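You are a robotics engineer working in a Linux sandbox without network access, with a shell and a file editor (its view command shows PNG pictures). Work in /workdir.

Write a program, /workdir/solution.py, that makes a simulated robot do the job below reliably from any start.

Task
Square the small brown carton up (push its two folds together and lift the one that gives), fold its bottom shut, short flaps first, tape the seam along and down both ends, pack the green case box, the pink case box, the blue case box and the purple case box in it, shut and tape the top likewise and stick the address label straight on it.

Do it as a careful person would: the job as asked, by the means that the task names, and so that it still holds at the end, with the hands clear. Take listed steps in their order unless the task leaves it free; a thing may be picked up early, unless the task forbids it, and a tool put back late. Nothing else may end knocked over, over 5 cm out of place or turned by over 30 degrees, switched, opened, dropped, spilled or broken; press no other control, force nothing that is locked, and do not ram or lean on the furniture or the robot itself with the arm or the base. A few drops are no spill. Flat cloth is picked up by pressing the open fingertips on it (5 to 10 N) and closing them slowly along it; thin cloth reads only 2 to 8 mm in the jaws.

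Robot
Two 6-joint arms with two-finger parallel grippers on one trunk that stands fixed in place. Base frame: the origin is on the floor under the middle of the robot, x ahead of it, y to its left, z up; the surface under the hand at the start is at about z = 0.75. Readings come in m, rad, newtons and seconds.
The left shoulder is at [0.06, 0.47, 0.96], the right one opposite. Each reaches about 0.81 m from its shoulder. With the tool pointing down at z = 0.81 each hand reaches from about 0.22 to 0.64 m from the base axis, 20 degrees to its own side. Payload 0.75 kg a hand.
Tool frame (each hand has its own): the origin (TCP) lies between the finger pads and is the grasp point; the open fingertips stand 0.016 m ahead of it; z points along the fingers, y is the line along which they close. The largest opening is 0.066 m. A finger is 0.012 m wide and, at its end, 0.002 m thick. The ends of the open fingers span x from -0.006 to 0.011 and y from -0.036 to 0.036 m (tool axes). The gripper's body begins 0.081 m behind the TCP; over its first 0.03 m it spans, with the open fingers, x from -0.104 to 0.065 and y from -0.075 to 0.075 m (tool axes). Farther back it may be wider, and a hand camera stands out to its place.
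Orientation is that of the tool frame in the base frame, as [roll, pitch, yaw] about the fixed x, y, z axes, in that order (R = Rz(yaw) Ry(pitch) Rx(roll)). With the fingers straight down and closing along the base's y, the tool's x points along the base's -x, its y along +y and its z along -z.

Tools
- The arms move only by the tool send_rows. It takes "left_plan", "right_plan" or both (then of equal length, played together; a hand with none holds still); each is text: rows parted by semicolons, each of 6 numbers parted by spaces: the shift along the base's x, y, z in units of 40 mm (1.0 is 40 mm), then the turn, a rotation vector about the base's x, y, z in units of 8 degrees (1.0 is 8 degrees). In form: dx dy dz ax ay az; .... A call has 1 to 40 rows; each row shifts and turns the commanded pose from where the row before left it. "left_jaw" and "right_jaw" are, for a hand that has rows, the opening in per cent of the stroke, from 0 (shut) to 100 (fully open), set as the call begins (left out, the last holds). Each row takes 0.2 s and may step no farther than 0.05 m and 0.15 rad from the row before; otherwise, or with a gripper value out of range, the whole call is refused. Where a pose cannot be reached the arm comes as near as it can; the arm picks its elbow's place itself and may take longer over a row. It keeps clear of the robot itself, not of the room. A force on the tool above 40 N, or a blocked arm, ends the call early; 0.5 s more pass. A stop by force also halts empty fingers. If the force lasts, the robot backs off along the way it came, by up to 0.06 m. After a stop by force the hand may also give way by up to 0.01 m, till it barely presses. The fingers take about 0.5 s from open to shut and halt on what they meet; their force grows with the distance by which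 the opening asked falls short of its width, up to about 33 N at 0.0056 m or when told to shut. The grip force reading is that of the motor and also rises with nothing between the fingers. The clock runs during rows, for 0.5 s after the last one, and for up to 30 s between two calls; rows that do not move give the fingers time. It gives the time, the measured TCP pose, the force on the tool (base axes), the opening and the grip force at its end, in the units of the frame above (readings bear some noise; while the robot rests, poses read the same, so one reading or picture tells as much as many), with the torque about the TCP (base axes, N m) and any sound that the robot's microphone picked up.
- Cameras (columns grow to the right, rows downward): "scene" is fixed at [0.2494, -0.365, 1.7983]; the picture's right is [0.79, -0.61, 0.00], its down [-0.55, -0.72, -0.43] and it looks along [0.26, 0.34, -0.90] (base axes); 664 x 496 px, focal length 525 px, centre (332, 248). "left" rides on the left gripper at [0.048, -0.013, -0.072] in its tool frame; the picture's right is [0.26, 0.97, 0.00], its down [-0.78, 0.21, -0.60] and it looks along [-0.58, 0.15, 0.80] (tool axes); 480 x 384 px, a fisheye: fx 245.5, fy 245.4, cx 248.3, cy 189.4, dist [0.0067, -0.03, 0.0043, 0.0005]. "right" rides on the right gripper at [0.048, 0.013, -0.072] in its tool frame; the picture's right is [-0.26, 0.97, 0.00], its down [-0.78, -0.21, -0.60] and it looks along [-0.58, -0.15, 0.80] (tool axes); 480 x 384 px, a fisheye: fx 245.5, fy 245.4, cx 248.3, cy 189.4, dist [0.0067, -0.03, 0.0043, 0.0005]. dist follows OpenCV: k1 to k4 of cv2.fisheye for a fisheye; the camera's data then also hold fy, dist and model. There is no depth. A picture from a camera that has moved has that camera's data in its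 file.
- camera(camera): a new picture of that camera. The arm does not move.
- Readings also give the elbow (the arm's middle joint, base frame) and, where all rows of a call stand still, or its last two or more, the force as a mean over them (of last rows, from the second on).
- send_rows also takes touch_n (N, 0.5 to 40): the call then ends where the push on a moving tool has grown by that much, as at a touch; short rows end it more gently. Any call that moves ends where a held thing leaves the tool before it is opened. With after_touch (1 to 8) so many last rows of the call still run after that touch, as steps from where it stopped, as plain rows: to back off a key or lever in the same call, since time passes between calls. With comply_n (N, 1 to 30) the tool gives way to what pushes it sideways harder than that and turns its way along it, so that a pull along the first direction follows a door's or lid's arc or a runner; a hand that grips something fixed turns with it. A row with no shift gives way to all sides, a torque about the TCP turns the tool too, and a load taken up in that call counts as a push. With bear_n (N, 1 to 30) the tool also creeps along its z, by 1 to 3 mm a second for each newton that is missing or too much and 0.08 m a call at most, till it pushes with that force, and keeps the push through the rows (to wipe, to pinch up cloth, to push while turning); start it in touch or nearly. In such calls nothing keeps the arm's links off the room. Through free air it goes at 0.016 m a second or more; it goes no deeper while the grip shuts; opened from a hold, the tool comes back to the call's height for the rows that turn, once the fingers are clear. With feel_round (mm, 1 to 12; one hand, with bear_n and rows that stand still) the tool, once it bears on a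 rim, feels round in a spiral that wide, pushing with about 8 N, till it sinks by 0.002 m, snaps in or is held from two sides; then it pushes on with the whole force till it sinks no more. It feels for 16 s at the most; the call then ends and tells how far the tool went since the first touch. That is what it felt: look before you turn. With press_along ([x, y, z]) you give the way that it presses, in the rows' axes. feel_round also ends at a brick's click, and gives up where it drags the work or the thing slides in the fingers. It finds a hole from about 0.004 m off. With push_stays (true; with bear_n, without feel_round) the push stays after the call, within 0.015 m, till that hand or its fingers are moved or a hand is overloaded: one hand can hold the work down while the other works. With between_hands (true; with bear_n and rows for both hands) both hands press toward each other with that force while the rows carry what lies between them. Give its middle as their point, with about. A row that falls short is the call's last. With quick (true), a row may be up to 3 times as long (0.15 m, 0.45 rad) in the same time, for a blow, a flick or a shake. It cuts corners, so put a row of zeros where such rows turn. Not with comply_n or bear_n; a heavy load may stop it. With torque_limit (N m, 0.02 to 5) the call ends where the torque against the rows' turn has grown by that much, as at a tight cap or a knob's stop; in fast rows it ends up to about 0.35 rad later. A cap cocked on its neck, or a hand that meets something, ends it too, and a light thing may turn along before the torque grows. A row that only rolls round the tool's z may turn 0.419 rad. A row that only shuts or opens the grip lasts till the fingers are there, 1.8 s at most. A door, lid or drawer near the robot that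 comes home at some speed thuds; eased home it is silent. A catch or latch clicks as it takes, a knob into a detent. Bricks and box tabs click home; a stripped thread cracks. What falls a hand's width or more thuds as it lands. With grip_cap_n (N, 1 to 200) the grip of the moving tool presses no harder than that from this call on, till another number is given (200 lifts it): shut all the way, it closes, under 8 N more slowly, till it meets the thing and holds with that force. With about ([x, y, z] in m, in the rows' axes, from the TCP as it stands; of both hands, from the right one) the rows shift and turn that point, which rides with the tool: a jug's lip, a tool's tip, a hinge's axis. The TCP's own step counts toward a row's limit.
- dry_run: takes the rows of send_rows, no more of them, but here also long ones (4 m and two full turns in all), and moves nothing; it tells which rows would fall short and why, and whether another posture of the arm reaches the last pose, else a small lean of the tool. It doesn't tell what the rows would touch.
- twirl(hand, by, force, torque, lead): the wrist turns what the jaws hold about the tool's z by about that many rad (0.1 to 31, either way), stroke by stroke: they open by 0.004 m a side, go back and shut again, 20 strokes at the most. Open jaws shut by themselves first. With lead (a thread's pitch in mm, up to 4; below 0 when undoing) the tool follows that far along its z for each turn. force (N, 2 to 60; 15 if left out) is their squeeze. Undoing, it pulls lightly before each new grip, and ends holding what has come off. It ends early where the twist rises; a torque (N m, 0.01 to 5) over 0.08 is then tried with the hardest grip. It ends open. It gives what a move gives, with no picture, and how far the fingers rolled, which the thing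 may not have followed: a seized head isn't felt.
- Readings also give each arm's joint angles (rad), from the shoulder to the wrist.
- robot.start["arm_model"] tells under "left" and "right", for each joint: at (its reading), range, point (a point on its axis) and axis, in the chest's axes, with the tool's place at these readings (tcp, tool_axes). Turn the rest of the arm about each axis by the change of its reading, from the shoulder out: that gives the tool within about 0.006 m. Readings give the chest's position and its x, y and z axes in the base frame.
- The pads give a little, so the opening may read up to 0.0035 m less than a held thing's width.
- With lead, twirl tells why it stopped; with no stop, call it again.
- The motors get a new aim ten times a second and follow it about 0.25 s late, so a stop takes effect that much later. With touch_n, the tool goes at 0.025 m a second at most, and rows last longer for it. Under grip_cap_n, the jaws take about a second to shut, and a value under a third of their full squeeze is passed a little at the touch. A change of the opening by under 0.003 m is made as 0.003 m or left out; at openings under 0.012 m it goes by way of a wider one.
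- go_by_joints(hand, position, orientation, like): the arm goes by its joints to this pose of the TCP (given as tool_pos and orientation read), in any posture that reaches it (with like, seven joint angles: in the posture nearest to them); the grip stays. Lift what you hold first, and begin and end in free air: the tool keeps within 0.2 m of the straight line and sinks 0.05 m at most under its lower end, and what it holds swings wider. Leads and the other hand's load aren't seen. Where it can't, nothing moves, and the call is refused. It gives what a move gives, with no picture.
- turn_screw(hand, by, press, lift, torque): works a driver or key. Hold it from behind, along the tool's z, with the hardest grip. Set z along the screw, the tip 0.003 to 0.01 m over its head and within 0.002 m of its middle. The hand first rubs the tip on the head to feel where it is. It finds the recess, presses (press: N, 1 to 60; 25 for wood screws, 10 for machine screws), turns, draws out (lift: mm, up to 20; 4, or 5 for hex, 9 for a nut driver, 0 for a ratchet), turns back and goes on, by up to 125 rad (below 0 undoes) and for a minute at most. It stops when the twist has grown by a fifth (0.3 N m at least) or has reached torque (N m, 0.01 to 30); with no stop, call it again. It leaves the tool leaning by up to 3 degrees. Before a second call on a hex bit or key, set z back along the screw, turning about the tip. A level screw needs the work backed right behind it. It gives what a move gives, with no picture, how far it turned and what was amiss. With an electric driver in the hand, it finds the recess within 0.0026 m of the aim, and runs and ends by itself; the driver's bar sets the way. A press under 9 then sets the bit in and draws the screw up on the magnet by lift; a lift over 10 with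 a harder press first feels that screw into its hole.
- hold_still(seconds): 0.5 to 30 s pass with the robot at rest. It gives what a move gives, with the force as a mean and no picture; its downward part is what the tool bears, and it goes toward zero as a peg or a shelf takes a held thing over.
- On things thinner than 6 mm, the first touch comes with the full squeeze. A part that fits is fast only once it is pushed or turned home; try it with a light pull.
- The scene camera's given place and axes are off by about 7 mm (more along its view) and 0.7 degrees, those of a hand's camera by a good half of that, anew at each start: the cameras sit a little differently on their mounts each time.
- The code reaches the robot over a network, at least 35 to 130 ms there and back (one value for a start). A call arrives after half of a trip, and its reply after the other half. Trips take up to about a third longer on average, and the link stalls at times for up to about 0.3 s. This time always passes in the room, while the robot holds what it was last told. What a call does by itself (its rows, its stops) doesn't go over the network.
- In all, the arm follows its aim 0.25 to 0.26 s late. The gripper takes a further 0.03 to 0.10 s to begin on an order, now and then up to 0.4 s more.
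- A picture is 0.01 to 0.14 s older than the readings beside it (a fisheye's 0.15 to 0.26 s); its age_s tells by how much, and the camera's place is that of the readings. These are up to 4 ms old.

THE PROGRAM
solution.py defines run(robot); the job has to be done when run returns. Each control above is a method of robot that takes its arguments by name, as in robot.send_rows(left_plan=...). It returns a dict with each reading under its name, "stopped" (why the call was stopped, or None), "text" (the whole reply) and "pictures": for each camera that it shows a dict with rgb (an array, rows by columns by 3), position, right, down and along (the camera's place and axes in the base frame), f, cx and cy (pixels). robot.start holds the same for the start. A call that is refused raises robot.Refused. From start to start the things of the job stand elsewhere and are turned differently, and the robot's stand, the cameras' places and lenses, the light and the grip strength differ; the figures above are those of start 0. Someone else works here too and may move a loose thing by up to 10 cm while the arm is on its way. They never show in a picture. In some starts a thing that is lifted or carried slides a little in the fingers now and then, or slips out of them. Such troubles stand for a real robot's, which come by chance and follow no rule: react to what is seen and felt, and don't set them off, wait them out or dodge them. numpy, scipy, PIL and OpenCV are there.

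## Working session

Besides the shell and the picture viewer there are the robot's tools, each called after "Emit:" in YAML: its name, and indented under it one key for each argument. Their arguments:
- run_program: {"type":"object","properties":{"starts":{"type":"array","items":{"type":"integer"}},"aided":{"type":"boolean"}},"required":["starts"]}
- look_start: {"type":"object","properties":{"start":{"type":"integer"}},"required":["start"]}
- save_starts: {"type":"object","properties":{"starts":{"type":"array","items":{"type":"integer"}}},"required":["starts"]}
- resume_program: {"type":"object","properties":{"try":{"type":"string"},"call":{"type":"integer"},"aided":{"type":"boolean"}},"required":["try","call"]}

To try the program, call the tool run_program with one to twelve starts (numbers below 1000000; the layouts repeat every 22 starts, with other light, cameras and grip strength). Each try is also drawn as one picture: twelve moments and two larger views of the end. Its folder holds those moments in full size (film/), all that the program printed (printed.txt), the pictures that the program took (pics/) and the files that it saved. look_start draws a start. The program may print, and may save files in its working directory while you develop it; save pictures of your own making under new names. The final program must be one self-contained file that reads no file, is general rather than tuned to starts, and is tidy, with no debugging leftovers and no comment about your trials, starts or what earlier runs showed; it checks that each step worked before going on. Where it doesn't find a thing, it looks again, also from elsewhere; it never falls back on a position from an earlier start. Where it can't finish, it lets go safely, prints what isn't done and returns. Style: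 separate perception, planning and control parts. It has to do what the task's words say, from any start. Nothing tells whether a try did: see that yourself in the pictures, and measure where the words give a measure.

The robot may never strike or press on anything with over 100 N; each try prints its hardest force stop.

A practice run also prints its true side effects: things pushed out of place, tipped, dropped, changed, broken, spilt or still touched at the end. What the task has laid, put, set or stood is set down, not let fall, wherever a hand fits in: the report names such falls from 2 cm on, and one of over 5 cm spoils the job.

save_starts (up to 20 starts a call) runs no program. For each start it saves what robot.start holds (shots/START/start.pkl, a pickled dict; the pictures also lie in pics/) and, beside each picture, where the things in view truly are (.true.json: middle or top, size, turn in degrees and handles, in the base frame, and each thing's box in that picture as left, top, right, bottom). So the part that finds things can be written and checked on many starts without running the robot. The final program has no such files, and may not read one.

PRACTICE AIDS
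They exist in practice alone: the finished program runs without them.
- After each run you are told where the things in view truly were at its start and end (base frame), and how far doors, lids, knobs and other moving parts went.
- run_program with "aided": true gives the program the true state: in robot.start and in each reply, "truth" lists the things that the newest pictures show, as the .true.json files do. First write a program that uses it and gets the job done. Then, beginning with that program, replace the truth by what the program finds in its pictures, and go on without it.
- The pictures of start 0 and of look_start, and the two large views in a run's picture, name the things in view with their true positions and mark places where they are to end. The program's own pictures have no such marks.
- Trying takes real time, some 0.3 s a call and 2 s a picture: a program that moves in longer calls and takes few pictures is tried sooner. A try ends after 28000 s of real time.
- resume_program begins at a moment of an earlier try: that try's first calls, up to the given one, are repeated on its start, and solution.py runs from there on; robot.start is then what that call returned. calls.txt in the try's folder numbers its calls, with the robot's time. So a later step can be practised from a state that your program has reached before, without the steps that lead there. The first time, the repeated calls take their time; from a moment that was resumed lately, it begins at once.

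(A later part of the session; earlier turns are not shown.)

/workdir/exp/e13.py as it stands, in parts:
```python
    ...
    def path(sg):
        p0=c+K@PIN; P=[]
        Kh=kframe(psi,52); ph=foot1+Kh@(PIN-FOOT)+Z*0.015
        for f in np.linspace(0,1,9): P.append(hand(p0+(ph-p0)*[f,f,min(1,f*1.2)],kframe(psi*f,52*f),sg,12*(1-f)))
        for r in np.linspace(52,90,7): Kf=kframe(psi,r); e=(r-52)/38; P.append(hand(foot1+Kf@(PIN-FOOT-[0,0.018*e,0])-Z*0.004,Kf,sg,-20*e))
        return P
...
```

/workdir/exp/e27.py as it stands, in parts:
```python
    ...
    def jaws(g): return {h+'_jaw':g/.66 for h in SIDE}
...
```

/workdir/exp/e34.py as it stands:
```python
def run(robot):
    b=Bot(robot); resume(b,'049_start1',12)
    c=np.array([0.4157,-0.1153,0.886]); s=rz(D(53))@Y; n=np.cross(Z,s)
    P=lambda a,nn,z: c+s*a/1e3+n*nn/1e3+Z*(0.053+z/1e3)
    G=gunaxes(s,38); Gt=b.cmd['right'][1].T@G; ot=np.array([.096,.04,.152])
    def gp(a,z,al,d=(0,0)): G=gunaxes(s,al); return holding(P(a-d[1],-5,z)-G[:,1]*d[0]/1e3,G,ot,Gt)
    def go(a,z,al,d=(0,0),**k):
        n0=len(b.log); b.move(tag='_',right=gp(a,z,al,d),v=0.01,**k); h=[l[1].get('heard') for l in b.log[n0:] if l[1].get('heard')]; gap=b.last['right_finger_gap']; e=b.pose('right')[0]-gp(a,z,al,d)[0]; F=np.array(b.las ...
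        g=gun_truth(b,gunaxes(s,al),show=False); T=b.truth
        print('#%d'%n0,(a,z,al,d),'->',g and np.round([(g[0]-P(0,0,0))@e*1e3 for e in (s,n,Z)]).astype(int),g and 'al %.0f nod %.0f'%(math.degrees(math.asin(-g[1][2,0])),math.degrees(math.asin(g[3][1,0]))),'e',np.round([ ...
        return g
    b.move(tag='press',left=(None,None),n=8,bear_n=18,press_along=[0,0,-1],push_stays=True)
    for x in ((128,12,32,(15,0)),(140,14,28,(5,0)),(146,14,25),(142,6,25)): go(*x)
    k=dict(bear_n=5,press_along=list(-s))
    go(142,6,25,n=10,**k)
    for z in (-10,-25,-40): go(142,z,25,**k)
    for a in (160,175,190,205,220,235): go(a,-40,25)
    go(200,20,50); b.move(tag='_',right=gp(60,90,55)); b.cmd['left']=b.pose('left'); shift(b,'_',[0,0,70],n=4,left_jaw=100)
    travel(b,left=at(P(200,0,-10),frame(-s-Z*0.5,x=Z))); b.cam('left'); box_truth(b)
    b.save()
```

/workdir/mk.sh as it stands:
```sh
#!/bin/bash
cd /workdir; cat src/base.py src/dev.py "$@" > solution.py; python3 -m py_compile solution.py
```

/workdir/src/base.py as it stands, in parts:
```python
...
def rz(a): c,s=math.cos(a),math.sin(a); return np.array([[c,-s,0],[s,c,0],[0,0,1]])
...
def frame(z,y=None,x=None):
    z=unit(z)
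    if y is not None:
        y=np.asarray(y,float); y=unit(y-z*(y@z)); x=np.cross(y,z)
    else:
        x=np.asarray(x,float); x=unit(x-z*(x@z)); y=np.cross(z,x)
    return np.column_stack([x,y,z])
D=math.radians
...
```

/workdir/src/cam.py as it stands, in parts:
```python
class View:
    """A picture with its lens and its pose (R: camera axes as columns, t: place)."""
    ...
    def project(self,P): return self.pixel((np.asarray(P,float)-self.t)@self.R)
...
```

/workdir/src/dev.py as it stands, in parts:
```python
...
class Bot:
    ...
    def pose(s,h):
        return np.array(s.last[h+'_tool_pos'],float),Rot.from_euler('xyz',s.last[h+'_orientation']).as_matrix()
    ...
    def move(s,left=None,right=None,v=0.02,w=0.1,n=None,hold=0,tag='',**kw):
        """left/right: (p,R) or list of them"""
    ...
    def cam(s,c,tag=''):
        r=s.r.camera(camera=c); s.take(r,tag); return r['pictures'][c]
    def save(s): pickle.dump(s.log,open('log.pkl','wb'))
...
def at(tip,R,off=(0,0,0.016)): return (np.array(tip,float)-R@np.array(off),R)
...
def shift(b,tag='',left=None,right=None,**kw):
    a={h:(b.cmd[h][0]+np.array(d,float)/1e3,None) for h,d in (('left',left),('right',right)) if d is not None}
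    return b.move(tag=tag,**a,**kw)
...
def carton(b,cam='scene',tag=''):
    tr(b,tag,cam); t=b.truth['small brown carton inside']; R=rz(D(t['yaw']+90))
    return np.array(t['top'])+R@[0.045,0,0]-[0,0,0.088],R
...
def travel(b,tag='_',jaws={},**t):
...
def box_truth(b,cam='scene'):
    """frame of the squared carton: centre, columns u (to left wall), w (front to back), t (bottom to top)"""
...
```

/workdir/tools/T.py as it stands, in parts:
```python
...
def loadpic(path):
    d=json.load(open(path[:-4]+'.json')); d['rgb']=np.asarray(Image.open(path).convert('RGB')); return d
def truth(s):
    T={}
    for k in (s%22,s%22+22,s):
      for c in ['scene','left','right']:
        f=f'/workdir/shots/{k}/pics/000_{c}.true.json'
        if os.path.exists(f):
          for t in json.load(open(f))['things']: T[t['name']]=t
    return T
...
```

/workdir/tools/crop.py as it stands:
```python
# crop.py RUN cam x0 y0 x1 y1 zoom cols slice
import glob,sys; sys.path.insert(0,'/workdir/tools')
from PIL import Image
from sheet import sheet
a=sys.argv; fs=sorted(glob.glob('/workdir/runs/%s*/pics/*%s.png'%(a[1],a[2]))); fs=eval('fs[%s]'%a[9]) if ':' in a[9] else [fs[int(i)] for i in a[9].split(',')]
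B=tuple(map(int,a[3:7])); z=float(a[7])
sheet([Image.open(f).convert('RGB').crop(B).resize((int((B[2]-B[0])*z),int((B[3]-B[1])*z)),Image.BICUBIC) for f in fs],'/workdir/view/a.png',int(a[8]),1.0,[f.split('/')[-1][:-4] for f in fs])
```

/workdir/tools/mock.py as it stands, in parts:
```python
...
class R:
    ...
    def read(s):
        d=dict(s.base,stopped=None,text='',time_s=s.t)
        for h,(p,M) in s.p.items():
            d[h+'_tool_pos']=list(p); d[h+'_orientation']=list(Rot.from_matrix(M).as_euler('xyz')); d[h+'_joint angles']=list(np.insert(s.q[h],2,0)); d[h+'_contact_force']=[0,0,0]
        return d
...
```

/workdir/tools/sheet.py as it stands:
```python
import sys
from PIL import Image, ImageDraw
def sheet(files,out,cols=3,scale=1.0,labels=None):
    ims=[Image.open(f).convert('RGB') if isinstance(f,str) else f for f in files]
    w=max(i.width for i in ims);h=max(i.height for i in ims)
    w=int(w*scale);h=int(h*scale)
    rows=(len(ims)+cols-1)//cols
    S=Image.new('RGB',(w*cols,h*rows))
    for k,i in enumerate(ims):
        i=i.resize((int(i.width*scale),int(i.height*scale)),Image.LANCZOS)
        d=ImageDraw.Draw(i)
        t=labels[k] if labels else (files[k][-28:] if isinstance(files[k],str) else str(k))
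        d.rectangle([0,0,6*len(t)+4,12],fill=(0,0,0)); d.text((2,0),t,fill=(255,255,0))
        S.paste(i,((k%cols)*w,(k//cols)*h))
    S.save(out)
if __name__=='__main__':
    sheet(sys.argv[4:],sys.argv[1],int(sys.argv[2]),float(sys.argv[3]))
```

Emit:
resume_program:
  try: "047_start1"
  call: 211
  aided: true

```text
start 1: the program ran to its end; ended at 300 s after 47 calls; force stops 0; side effects: order gun is still touched; picture: runs/053_start1/film.png
truly, at the start (base frame, m): green case box middle [0.346, 0.102, 0.769], turned -41.0 degrees; small brown carton inside top [0.435, -0.085, 0.838], turned -90.0 degrees; pink case box middle [0.376, 0.24, 0.769], turned 170.0 degrees; blue case box middle [0.487, 0.139, 0.769], turned 90.0 degrees; purple case box middle [0.692, -0.273, 0.769], turned -83.0 degrees; address label middle [0.625, 0.16, 0.825], turned -90.0 degrees; small brown carton back bottom flap middle [0.386, -0.255, 0.762], turned to 0.0 degrees (shut 90.0, open 0.0); small brown carton front bottom flap middle [0.386, -0.085, 0.752], turned to 0.0 degrees (shut 90.0, open 0.0); small brown carton back wall middle [0.48, -0.255, 0.762], turned to 178.0 degrees (shut 90.0, open 0.0); small brown carton left bottom flap middle [0.39, -0.05, 0.759], turned to 0.0 degrees (shut 90.0, open 0.0); small brown carton left wall middle [0.48, -0.05, 0.759], turned to 2.0 degrees (shut 90.0, open 0.0); small brown carton back top flap middle [0.574, -0.255, 0.762], turned to 0.0 degrees (shut 90.0, open 0.0); small brown carton front top flap middle [0.574, -0.085, 0.752], turned to 0.0 degrees (shut 90.0, open 0.0); small brown carton left top flap middle [0.57, -0.05, 0.759], turned to 0.0 degrees (shut 90.0, open 0.0); red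 tape gun middle [0.499, -0.503, 0.779], turned 5.0 degrees; label feeder middle [0.651, 0.16, 0.787], turned -90.0 degrees
truly, at the end (base frame, m): small brown carton middle [0.366, -0.178, 0.886], turned -35.0 degrees; green case box middle [0.346, 0.102, 0.769], turned -41.0 degrees; small brown carton inside top [0.415, -0.106, 0.931], turned -35.0 degrees; pink case box middle [0.376, 0.24, 0.769], turned 170.0 degrees; blue case box middle [0.487, 0.139, 0.769], turned 90.0 degrees; purple case box middle [0.692, -0.273, 0.769], turned -83.0 degrees; address label middle [0.625, 0.16, 0.825], turned -90.0 degrees; red tape gun middle [0.16, -0.012, 1.133], turned -36.0 degrees; small brown carton back wall middle [0.462, -0.033, 0.886], turned to 89.0 degrees (shut 90.0, open 0.0); label feeder middle [0.651, 0.16, 0.787], turned -90.0 degrees; small brown carton back bottom flap middle [0.438, -0.069, 0.936], turned to 90.3 degrees (shut 90.0, open 0.0); small brown carton left bottom flap middle [0.35, -0.06, 0.933], turned to 90.0 degrees (shut 90.0, open 0.0); small brown carton left wall middle [0.314, -0.036, 0.886], turned to 91.0 degrees (shut 90.0, open 0.0); small brown carton back top flap middle [0.459, -0.038, 0.792], turned to 7.5 degrees (shut 90.0, open 0.0); small brown carton left top flap middle [0.315, -0.037, 0.796], turned to 1.4 degrees (shut 90.0, open 0.0); small brown carton right bottom flap middle [0.478, -0.151, 0.933], turned to 90.0 degrees (shut 90.0, open 0.0)
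truly, parts that move: small brown carton back bottom flap turns from 90 (shut) to 0 (open) degrees: 0 at the start, 0 to 90.3 on the way, 90.3 at the end; small brown carton front bottom flap turns from 90 (shut) to 0 (open) degrees: 0 at the start, 0 to 90.1 on the way, 90.1 at the end; small brown carton back wall turns from 90 (shut) to 0 (open) degrees: 178 at the start, 89 to 178 on the way, 89 at the end; small brown carton left bottom flap turns from 90 (shut) to 0 (open) degrees: 0 at the start, 0 to 90 on the way, 90 at the end; small brown carton left wall turns from 90 (shut) to 0 (open) degrees: 2 at the start, 2 to 91 on the way, 91 at the end; small brown carton back top flap turns from 90 (shut) to 0 (open) degrees: 0 at the start, 0 to 9.7 on the way, 7.5 at the end; small brown carton front top flap turns from 90 (shut) to 0 (open) degrees: 0 at the start, 0 to 0 on the way, 0 at the end; small brown carton left top flap turns from 90 (shut) to 0 (open) degrees: 0 at the start, 0 to 1.4 on the way, 1.4 at the end
#4 (-20, 58, 60, 80) -> [-22  60  28] al 81 nod 3 e [ -5  -2 -35] F -1 2 [] [0.363, -0.18, 0.886]
#6 (-20, 58, 30, 105) -> [-24  59  12] al 74 nod 3 e [ -5   5 -26] F 7 -8 [] [0.363, -0.18, 0.886]
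#8 (-20, 58, -10, 112) -> [-5 45 13] al 59 nod 9 e [-2  4 -3] F -3 15 [] [0.363, -0.18, 0.886]
#10 (10, 58, -10, 112) -> [23 41 12] al 58 nod 8 e [-6  0 -6] F -7 16 [] [0.363, -0.18, 0.886]
#12 (40, 58, -10, 108) -> [57 46 12] al 62 nod 9 e [-5  1 -4] F -5 16 [] [0.363, -0.18, 0.886]
#14 (65, 58, -10, 100) -> [86 42 13] al 70 nod 9 e [-4  0  2] F -5 20 [] [0.362, -0.18, 0.887]
#16 (90, 58, -10, 90) -> [119  43  12] al 78 nod 9 e [0 3 6] F -1 25 [] [0.344, -0.168, 0.899]
#18 (110, 58, -12, 80) -> [138  47   9] al 82 nod 8 e [ 0  7 13] F 0 16 [] [0.339, -0.166, 0.901]
#20 (105, 58, 150, 60) -> [122  68 120] al 66 nod 8 e [  0   6 -26] F -6 -14 [] [0.364, -0.181, 0.886]
#22 (-90, -58, 60, 60) -> [-71 -48  27] al 66 nod 9 e [ -1   6 -29] F 1 -11 [] [0.364, -0.181, 0.886]
#24 (-90, -58, 20, 60) -> [-99 -54  11] al 58 nod 2 e [ -2  -1 -13] F 1 12 [] [0.365, -0.179, 0.886]
#26 (-70, -58, 12, 60) -> [-96 -53  12] al 53 nod -2 e [ -7   0 -10] F -1 11 [] [0.365, -0.179, 0.886]
#28 (-45, -58, 6, 60) -> [-81 -54  11] al 50 nod -4 e [-9  0 -8] F -2 13 [] [0.365, -0.179, 0.886]
#30 (-20, -58, 0, 60) -> [-61 -55  11] al 50 nod -3 e [-11   0  -3] F -1 15 [] [0.365, -0.179, 0.886]
#32 (5, -58, -6, 60) -> [-37 -55  12] al 49 nod -4 e [-11   2   3] F -2 15 [] [0.365, -0.179, 0.886]
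#34 (30, -58, -12, 60) -> [-14 -53  11] al 49 nod -3 e [-13   4   8] F -4 14 [] [0.365, -0.179, 0.886]
#36 (55, -58, -20, 60) -> [  4 -54  11] al 47 nod -4 e [-16   4  13] F -6 13 [] [0.366, -0.178, 0.886]
#38 (55, -40, 50, 55) -> [ 51 -25  19] al 55 nod 2 e [ -2   4 -31] F -5 -10 [] [0.366, -0.178, 0.886]
#40 (55, -30, 80, 50) -> [ 50 -15  50] al 49 nod 2 e [ -2   5 -30] F -6 -11 [] [0.366, -0.178, 0.886]
#42 (55, -20, 110, 45) -> [50 -7 79] al 44 nod 2 e [ -2   5 -30] F -6 -12 [] [0.366, -0.178, 0.886]
#44 (55, -10, 140, 40) -> [ 51   3 109] al 40 nod 2 e [ -2   4 -29] F -8 -12 [] [0.366, -0.178, 0.886]
#46 (180, 60, 100, 35) -> [173  70  73] al 34 nod 2 e [ -3   3 -26] F -12 -10 [] [0.366, -0.178, 0.886]
```

```bash
cd /workdir; python3 tools/crop.py 053 scene 230 170 500 400 1.7 3 "9,18,-1"; python3 - <<'E'
import pickle
L=pickle.load(open('/workdir/runs/053_start1/log.pkl','rb'))
print([(i,l[1]['heard']) for i,l in enumerate(L) if l[1].get('heard')])
E
```

```text
[]
```

View /workdir/view/a.png

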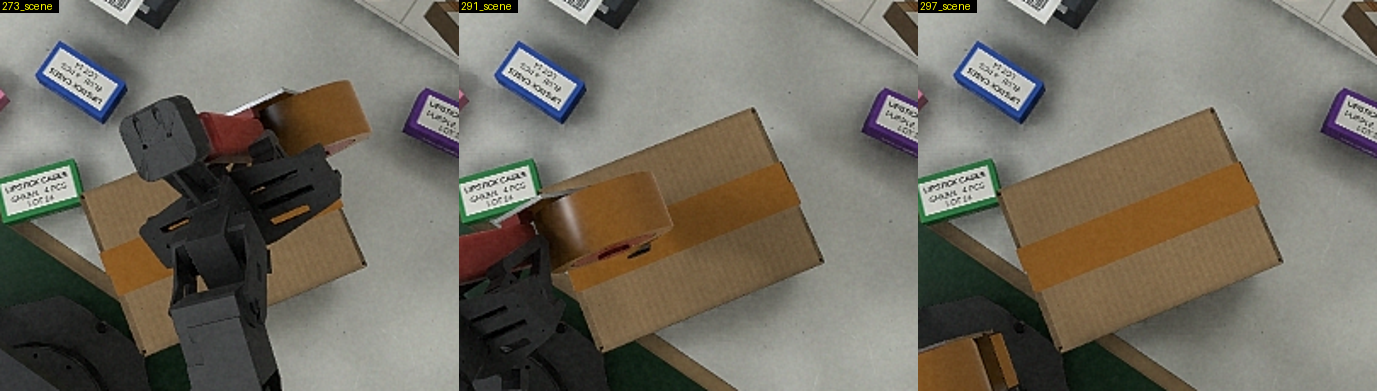

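```bash
cd /workdir
python3 - <<'E'
s=open('exp/e34.py').read()
i=s.index("    for x in ((128,12,32"); 
s=s[:i]+"""    for x in ((126,14,32,(15,0)),(134,24,28,(5,0)),(146,26,25),(146,16,25),(136,16,25),(124,16,25),(114,16,25),(114,6,25),(114,-6,25),(114,-18,25),(114,-30,25),(114,-42,25),(114,-10,22),(114,15,20),(114,-10,15),(114,-40,10)): go(*x)
    for a in (160,190,220,250): go(a,-30,25)
    b.cmd['left']=b.pose('left'); shift(b,'_',[0,0,70],n=4,left_jaw=100); b.move(tag='_',left=(np.array([0.45,0.15,1.02]),None))
    b.move(tag='_',right=[gp(220,60,40),gp(-60,90,60)])
    travel(b,left=at(P(190,0,-10),frame(-s-Z*0.6,x=Z))); b.cam('left'); box_truth(b)
    b.save()
"""
open('exp/e36.py','w').write(s)
E
./mk.sh exp/e36.py; python3 tools/mock.py 049 12 | grep '!!\|rror'
```

```text
   !! out of reach right 2 of 3 [103  61  23 -73 103   7]
   !! out of reach right 8 of 26 [ 55   5  67 -30  69 -11]
```

```bash
cd /workdir; sed -i 's/for a in (160,190,220,250)/for a in (150,180,205,225)/; s/gp(220,60,40),gp(-60,90,60)/gp(170,50,30),gp(60,70,35),gp(-60,70,50)/' exp/e36.py; ./mk.sh exp/e36.py; python3 tools/mock.py 049 12 | grep '!!\|rror'
```

```text
(no output)
```

Emit:
resume_program:
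  try: "049_start1"
  call: 198
  aided: true

```text
start 1: the program ran to its end; ended at 286 s after 47 calls; force stops 1, the hardest at 40 N; side effects: order gun is still touched; picture: runs/054_start1/film.png
truly, at the start (base frame, m): green case box middle [0.346, 0.102, 0.769], turned -41.0 degrees; small brown carton inside top [0.435, -0.085, 0.838], turned -90.0 degrees; pink case box middle [0.376, 0.24, 0.769], turned 170.0 degrees; blue case box middle [0.487, 0.139, 0.769], turned 90.0 degrees; purple case box middle [0.692, -0.273, 0.769], turned -83.0 degrees; address label middle [0.625, 0.16, 0.825], turned -90.0 degrees; small brown carton back bottom flap middle [0.386, -0.255, 0.762], turned to 0.0 degrees (shut 90.0, open 0.0); small brown carton front bottom flap middle [0.386, -0.085, 0.752], turned to 0.0 degrees (shut 90.0, open 0.0); small brown carton back wall middle [0.48, -0.255, 0.762], turned to 178.0 degrees (shut 90.0, open 0.0); small brown carton left bottom flap middle [0.39, -0.05, 0.759], turned to 0.0 degrees (shut 90.0, open 0.0); small brown carton left wall middle [0.48, -0.05, 0.759], turned to 2.0 degrees (shut 90.0, open 0.0); small brown carton back top flap middle [0.574, -0.255, 0.762], turned to 0.0 degrees (shut 90.0, open 0.0); small brown carton front top flap middle [0.574, -0.085, 0.752], turned to 0.0 degrees (shut 90.0, open 0.0); small brown carton left top flap middle [0.57, -0.05, 0.759], turned to 0.0 degrees (shut 90.0, open 0.0); red tape gun middle [0.499, -0.503, 0.779], turned 5.0 degrees; label feeder middle [0.651, 0.16, 0.787], turned -90.0 degrees
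truly, at the end (base frame, m): small brown carton middle [0.375, -0.196, 0.886], turned -35.0 degrees; green case box middle [0.346, 0.102, 0.769], turned -41.0 degrees; small brown carton inside top [0.425, -0.125, 0.931], turned -35.0 degrees; pink case box middle [0.376, 0.24, 0.769], turned 170.0 degrees; blue case box middle [0.487, 0.139, 0.769], turned 90.0 degrees; purple case box middle [0.692, -0.273, 0.769], turned -83.0 degrees; address label middle [0.625, 0.16, 0.825], turned -90.0 degrees; red tape gun middle [0.145, 0.068, 0.959], turned -61.0 degrees; small brown carton left wall middle [0.323, -0.054, 0.886], turned to 91.1 degrees (shut 90.0, open 0.0); small brown carton left top flap middle [0.322, -0.054, 0.796], turned to -1.4 degrees (shut 90.0, open 0.0); small brown carton left bottom flap middle [0.359, -0.078, 0.933], turned to 90.0 degrees (shut 90.0, open 0.0); small brown carton back wall middle [0.472, -0.052, 0.886], turned to 88.9 degrees (shut 90.0, open 0.0); small brown carton back top flap middle [0.468, -0.056, 0.792], turned to 7.3 degrees (shut 90.0, open 0.0); small brown carton back bottom flap middle [0.447, -0.087, 0.937], turned to 90.3 degrees (shut 90.0, open 0.0); small brown carton front bottom flap middle [0.4, -0.161, 0.937], turned to 90.1 degrees (shut 90.0, open 0.0); small brown carton right bottom flap middle [0.487, -0.17, 0.933], turned to 90.0 degrees (shut 90.0, open 0.0)
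truly, parts that move: small brown carton back bottom flap turns from 90 (shut) to 0 (open) degrees: 0 at the start, 0 to 90.3 on the way, 90.3 at the end; small brown carton front bottom flap turns from 90 (shut) to 0 (open) degrees: 0 at the start, 0 to 90.1 on the way, 90.1 at the end; small brown carton back wall turns from 90 (shut) to 0 (open) degrees: 178 at the start, 88.9 to 178 on the way, 88.9 at the end; small brown carton left bottom flap turns from 90 (shut) to 0 (open) degrees: 0 at the start, 0 to 90 on the way, 90 at the end; small brown carton left wall turns from 90 (shut) to 0 (open) degrees: 2 at the start, 2 to 91.1 on the way, 91.1 at the end; small brown carton back top flap turns from 90 (shut) to 0 (open) degrees: 0 at the start, 0 to 17.5 on the way, 7.3 at the end; small brown carton front top flap turns from 90 (shut) to 0 (open) degrees: 0 at the start, -0.6 to 0 on the way, -0.6 at the end; small brown carton left top flap turns from 90 (shut) to 0 (open) degrees: 0 at the start, -1.4 to 0 on the way, -1.4 at the end
press  #1 t253 | L 459 -75 944 e(6 -4 -25) r(-3 -2 1) F(6 -5 19) g0.0 
#2 (126, 14, 32, (15, 0)) -> [114   3  12] al 24 nod -4 e [ 0  1 -6] F -8 -0 [] [0.369, -0.179, 0.886]
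#4 (134, 24, 28, (5, 0)) -> [130   6   4] al 27 nod 2 e [  0   2 -14] F -11 -6 [] [0.369, -0.179, 0.886]
#6 (146, 26, 25, (0, 0)) -> [139   6   8] al 24 nod 1 e [  0   2 -17] F -12 -6 [] [0.37, -0.177, 0.886]
#8 (146, 16, 25, (0, 0)) -> [141   3   2] al 24 nod 2 e [  1   1 -11] F 1 -1 [] [0.371, -0.176, 0.886]
#10 (136, 16, 25, (0, 0)) -> [135   3 -13] al 24 nod 2 e [  6   0 -28] F 12 -3 [] [0.372, -0.175, 0.886]
#12 (124, 16, 25, (0, 0)) -> [133   6 -24] al 26 nod 4 e [ 14   2 -34] F 17 -4 [] [0.375, -0.175, 0.886]
#14 (114, 16, 25, (0, 0)) -> [129   5 -28] al 28 nod 6 e [ 14   3 -33] F 18 -5 [] [0.38, -0.178, 0.886]
#16 (114, 6, 25, (0, 0)) -> [128   3 -34] al 29 nod 6 e [ 13   3 -28] F 16 -4 [] [0.38, -0.178, 0.886]
#18 (114, -6, 25, (0, 0)) -> [129   6 -42] al 29 nod 7 e [ 12   4 -22] F 13 -3 [] [0.38, -0.178, 0.886]
#20 (114, -18, 25, (0, 0)) -> [128   4 -49] al 30 nod 7 e [ 11   5 -16] F 11 -0 [] [0.38, -0.178, 0.886]
#22 (114, -30, 25, (0, 0)) -> [129   4 -58] al 31 nod 7 e [ 10   6 -11] F 8 1 [] [0.381, -0.178, 0.886]
#24 (114, -42, 25, (0, 0)) -> [129   4 -70] al 31 nod 7 e [ 10   6 -10] F 6 -1 [] [0.381, -0.178, 0.886]
#26 (114, -10, 22, (0, 0)) -> [128   5 -48] al 29 nod 8 e [  8   6 -18] F -4 -5 [] [0.381, -0.178, 0.886]
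#28 (114, 15, 20, (0, 0)) -> [128   4 -25] al 27 nod 8 e [  8   6 -19] F -5 -5 [] [0.381, -0.178, 0.886]
#30 (114, -10, 15, (0, 0)) -> [126   2 -43] al 21 nod 7 e [  8   5 -12] F 8 -1 [] [0.383, -0.18, 0.886]
#32 (114, -40, 10, (0, 0)) -> [124   3 -73] al 16 nod 8 e [ 10   6 -13] F -0 -0 ['rip'] [0.385, -0.182, 0.886]
#34 (150, -30, 25, (0, 0)) -> [150  11 -78] al 27 nod 8 e [  2   4 -39] F -1 -10 [] [0.385, -0.182, 0.886]
#36 (180, -30, 25, (0, 0)) -> [181   5 -60] al 29 nod 8 e [ -1   3 -16] F -14 -5 [] [0.385, -0.182, 0.886]
#38 (205, -30, 25, (0, 0)) -> [210   1 -63] al 30 nod 8 e [  0   0 -18] F -17 -5 [] [0.385, -0.182, 0.886]
#40 (225, -30, 25, (0, 0)) -> [230  -1 -62] al 29 nod 8 e [  2   0 -17] F -15 -4 ['snap'] [0.385, -0.182, 0.886]
  STOP stopped in row 4 (right hand): the force on the tool passed its limit at 40 N (the readings are from after the stop); the commanded pose is now the measured one
   K [ 423 -124  886] psi 55 t [-0.  0. -1.] th [91.1] bb90 bt7 fb90 lb90 lt-1 rb90
```

```bash
cd /workdir; python3 tools/crop.py 054 left 0 0 480 384 1.6 1 "-1:"
```

```text
(no output)
```

View /workdir/view/a.png

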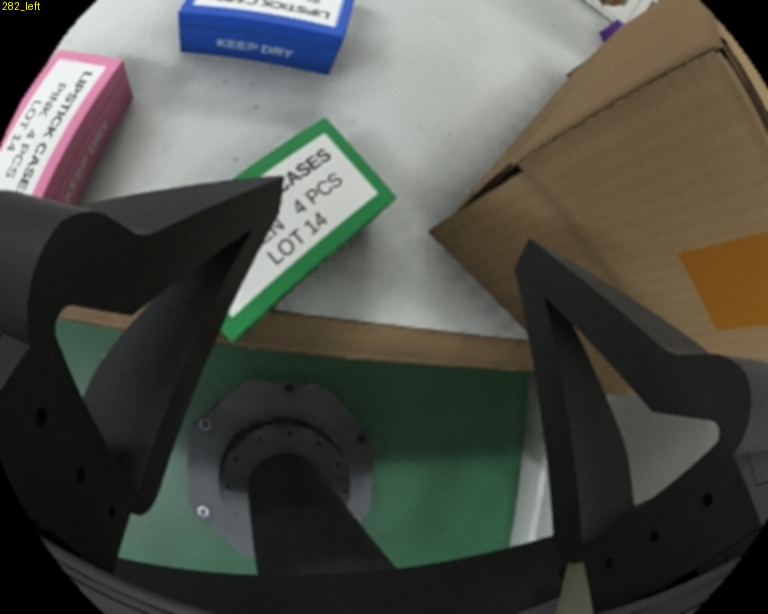

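```bash
cd /workdir
python3 - <<'E'
import glob,sys; sys.path.insert(0,'tools')
from PIL import Image
from sheet import sheet
ks=[0,2,3,4,5,6,8,10,11,13,16,19,22,25,29,32]
sheet([Image.open('shots/%d/pics/000_scene.png'%k).convert('RGB') for k in ks],'view/a.png',4,0.72,[str(k) for k in ks])
E
```

```text
(no output)
```

View /workdir/view/a.png

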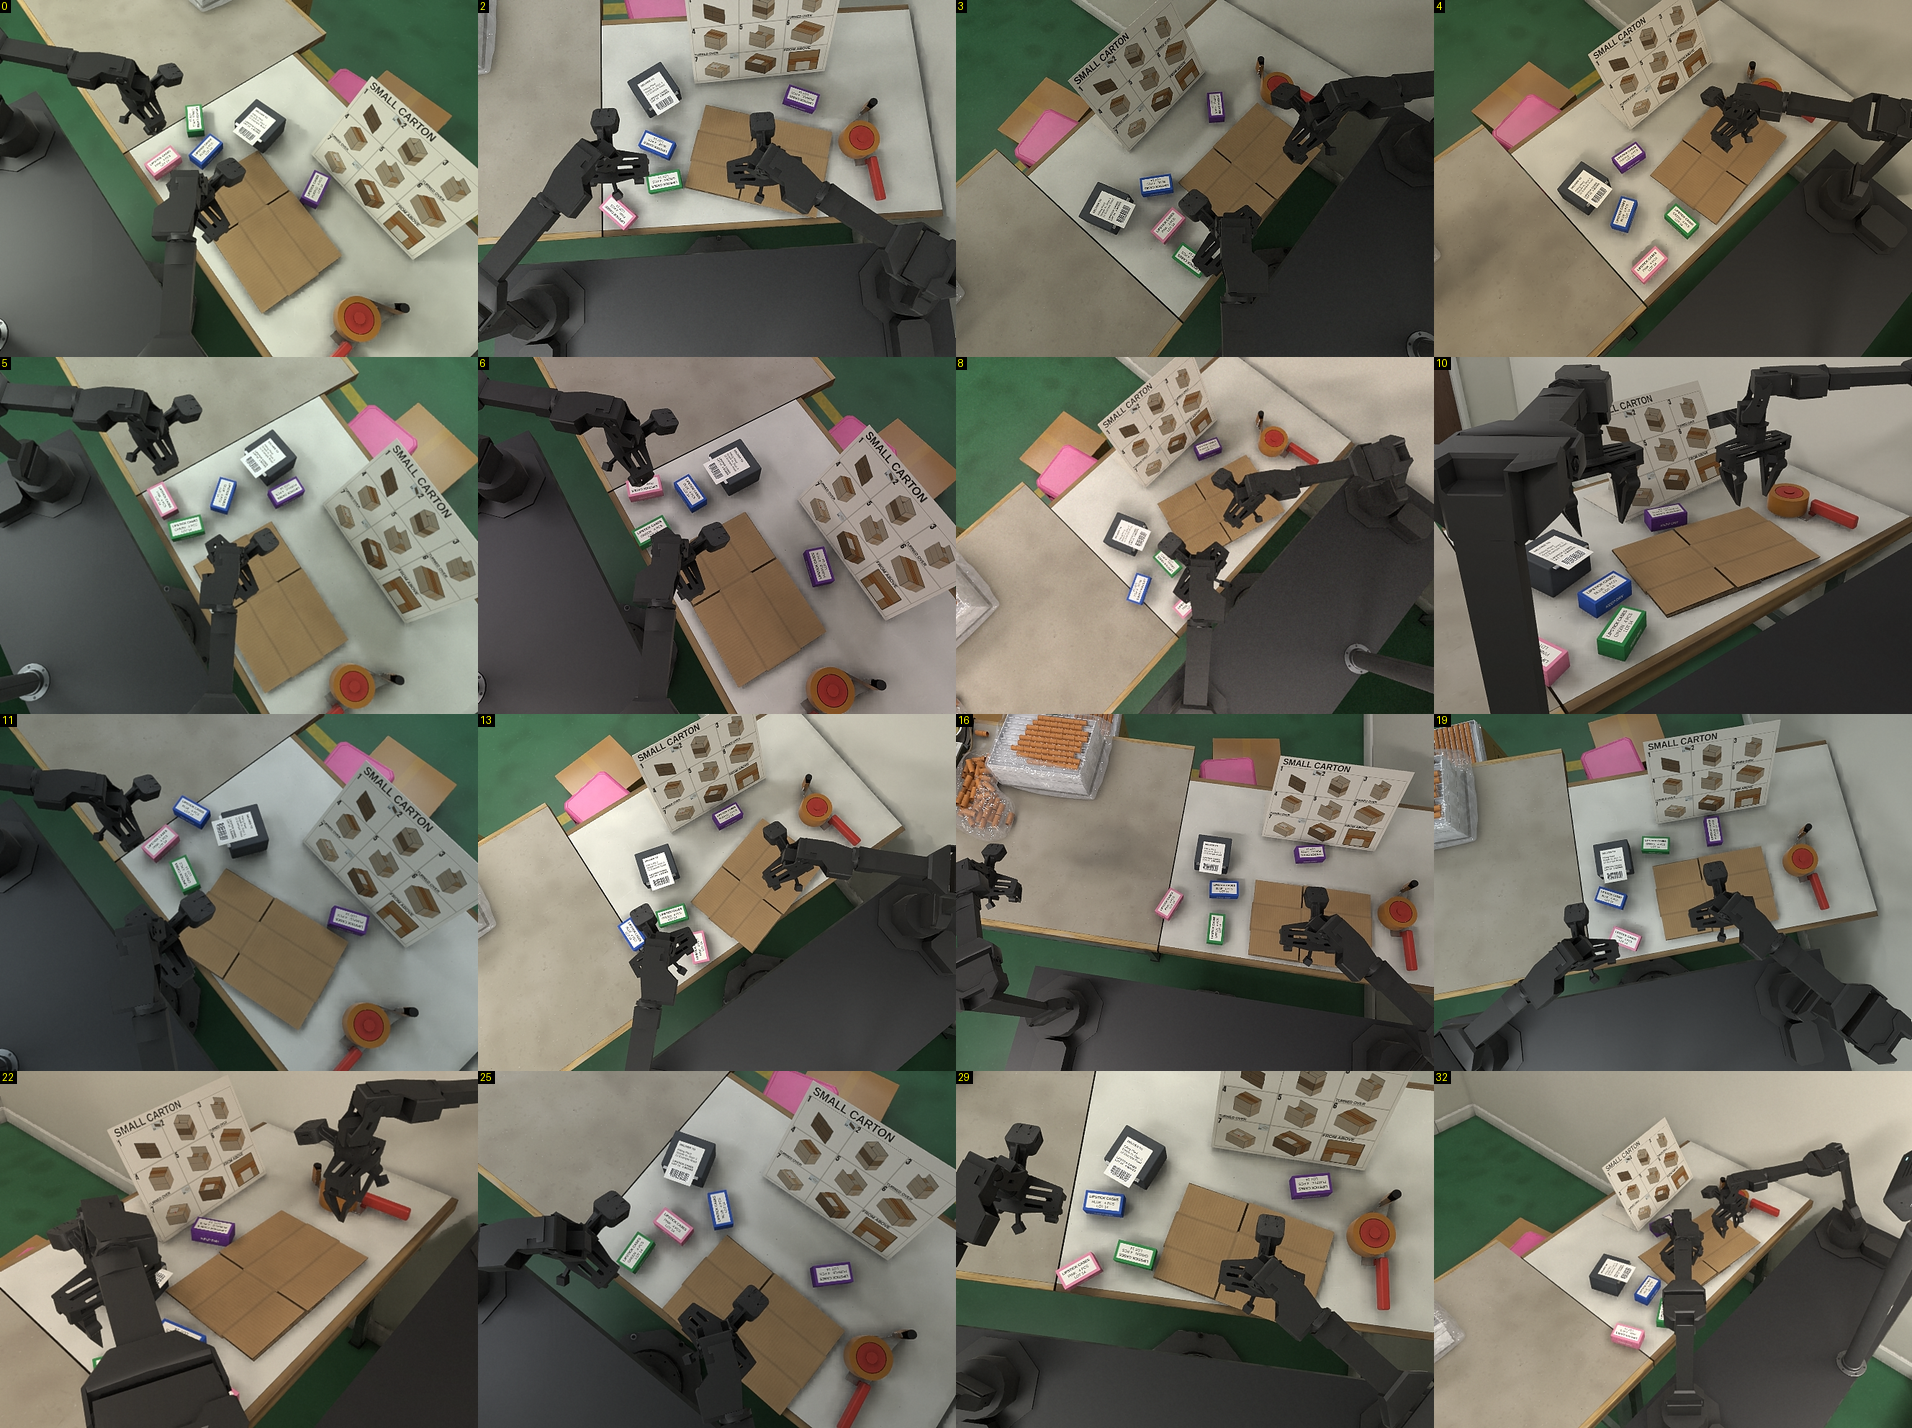

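```bash
cd /workdir; python3 - <<'E'
exec(open('tools/T.py').read())
def white(rgb):
    a=rgb[::4,::4].reshape(-1,3).astype(float)+4; l=a.mean(1); c=np.log(a[:,[0,2]]/a[:,[1]])
    ok=(l>np.percentile(l,50))&(a.max(1)<254); m=np.zeros(2)
    for r in (0.3,0.2,0.12,0.08): 
        k=ok&(np.linalg.norm(c-m,axis=1)<r)
        if k.sum()>20: m=np.median(c[k],0); L=np.percentile(l[k],75)
    return m,L
S={}
for s in range(40):
    T=truth(s)
    for cam in ('scene','left','right'):
        v=View(loadpic('shots/%d/pics/000_%s.png'%(s,cam))); m,L=white(v.rgb); S.setdefault('wb'+cam,[]).append(np.r_[m,L/255])
        def samp(name,P):
            uv=v.project(P); a=[]
            if (((np.array(P)-v.t)@v.R)[:,2]<0.05).any(): return
            for u,w in uv:
                if 8<u<v.rgb.shape[1]-8 and 8<w<v.rgb.shape[0]-8: a.append(v.rgb[int(w)-7:int(w)+8,int(u)-7:int(u)+8].reshape(-1,3))
            if not a: return
            a=np.concatenate(a).astype(float)+4; c=np.log(a[:,[0,2]]/a[:,[1]])-m; l=a.mean(1)/L; k=(np.linalg.norm(c,axis=1)>0.22)&(a.max(1)>50)
            if k.sum()>60: S.setdefault(name,[]).append(np.r_[np.median(c[k],0),np.median(l[k])])
        for n,t in T.items():
            if 'case box' in n and 'centre' in t and cam=='scene': R=rz(D(t['yaw'])); samp(n,[np.array(t['centre'])+R@[x,y,0.019] for x in (-.04,.04) for y in (-.02,.02)])
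            if n=='small brown carton back wall': samp('card'+cam,[np.array(t['centre'])+[0,y,0] for y in (0,.05,.1)])
            if 'gun' in n and 'handles' in t and cam=='scene': samp('red',[t['handles'][0]])
for k,a in S.items(): a=np.array(a); print(k,len(a),np.percentile(a,3,0).round(2),np.median(a,0).round(2),np.percentile(a,97,0).round(2))
for n,t in truth(1).items():
    if 'carton' not in n: print(t)
E
```

```text
wbscene 40 [-0.04 -0.16  0.58] [ 0.01 -0.08  0.69] [ 0.07 -0.02  0.82]
green case box 39 [-0.78 -0.46  0.4 ] [-0.65 -0.39  0.51] [-0.48 -0.31  0.56]
pink case box 39 [0.3  0.18 0.55] [0.37 0.21 0.96] [0.43 0.24 1.05]
blue case box 39 [-0.45  0.55  0.44] [-0.36  0.64  0.53] [-0.26  0.71  0.61]
purple case box 39 [0.27 0.55 0.37] [0.4  0.73 0.43] [0.51 0.86 0.54]
cardscene 36 [ 0.17 -0.29  0.6 ] [ 0.19 -0.27  0.64] [ 0.2  -0.26  0.67]
wbleft 40 [-0.03 -0.17  0.6 ] [ 0.03 -0.09  0.71] [ 0.09 -0.03  0.85]
cardleft 36 [ 0.18 -0.29  0.58] [ 0.2  -0.27  0.63] [ 0.2  -0.25  0.69]
wbright 40 [-0.05 -0.13  0.58] [ 0.02 -0.07  0.73] [ 0.09 -0.01  0.83]
cardright 40 [ 0.19 -0.29  0.59] [ 0.2  -0.28  0.63] [ 0.21 -0.27  0.67]
red 12 [ 0.89 -0.09  0.45] [ 0.95 -0.06  0.47] [ 0.99 -0.04  0.5 ]
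{'name': 'green case box', 'centre': [0.346, 0.102, 0.769], 'size': [0.1, 0.054, 0.038], 'yaw': -41.0, 'tilt': 0, 'foot_top_z': [0.75, 0.788], 'box': [374, -31, 485, 88]}
{'name': 'pink case box', 'centre': [0.376, 0.24, 0.769], 'size': [0.1, 0.054, 0.038], 'yaw': 170.0, 'tilt': 0, 'foot_top_z': [0.75, 0.788], 'box': [438, -3, 506, 93]}
{'name': 'blue case box', 'centre': [0.487, 0.139, 0.769], 'size': [0.1, 0.054, 0.038], 'yaw': 90.0, 'tilt': 0, 'foot_top_z': [0.75, 0.788], 'box': [419, 78, 485, 146]}
{'name': 'purple case box', 'centre': [0.692, -0.273, 0.769], 'size': [0.1, 0.054, 0.038], 'yaw': -83.0, 'tilt': 0, 'foot_top_z': [0.75, 0.788], 'box': [223, 234, 282, 277]}
{'name': 'address label', 'centre': [0.625, 0.16, 0.825], 'size': [0.076, 0.114, 0.0], 'yaw': -90.0, 'tilt': 0, 'foot_top_z': [0.824, 0.826]}
{'name': 'red tape gun', 'centre': [0.499, -0.503, 0.779], 'size': [0.307, 0.125, 0.058], 'yaw': 5.0, 'tilt': 0, 'foot_top_z': [0.75, 0.808], 'handles': [[0.407, -0.528, 0.779]], 'box': [47, 134, 138, 253]}
{'name': 'label feeder', 'centre': [0.651, 0.16, 0.787], 'size': [0.12, 0.118, 0.075], 'yaw': -90.0, 'tilt': 0, 'foot_top_z': [0.75, 0.825], 'box': [433, 224, 458, 235]}
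```

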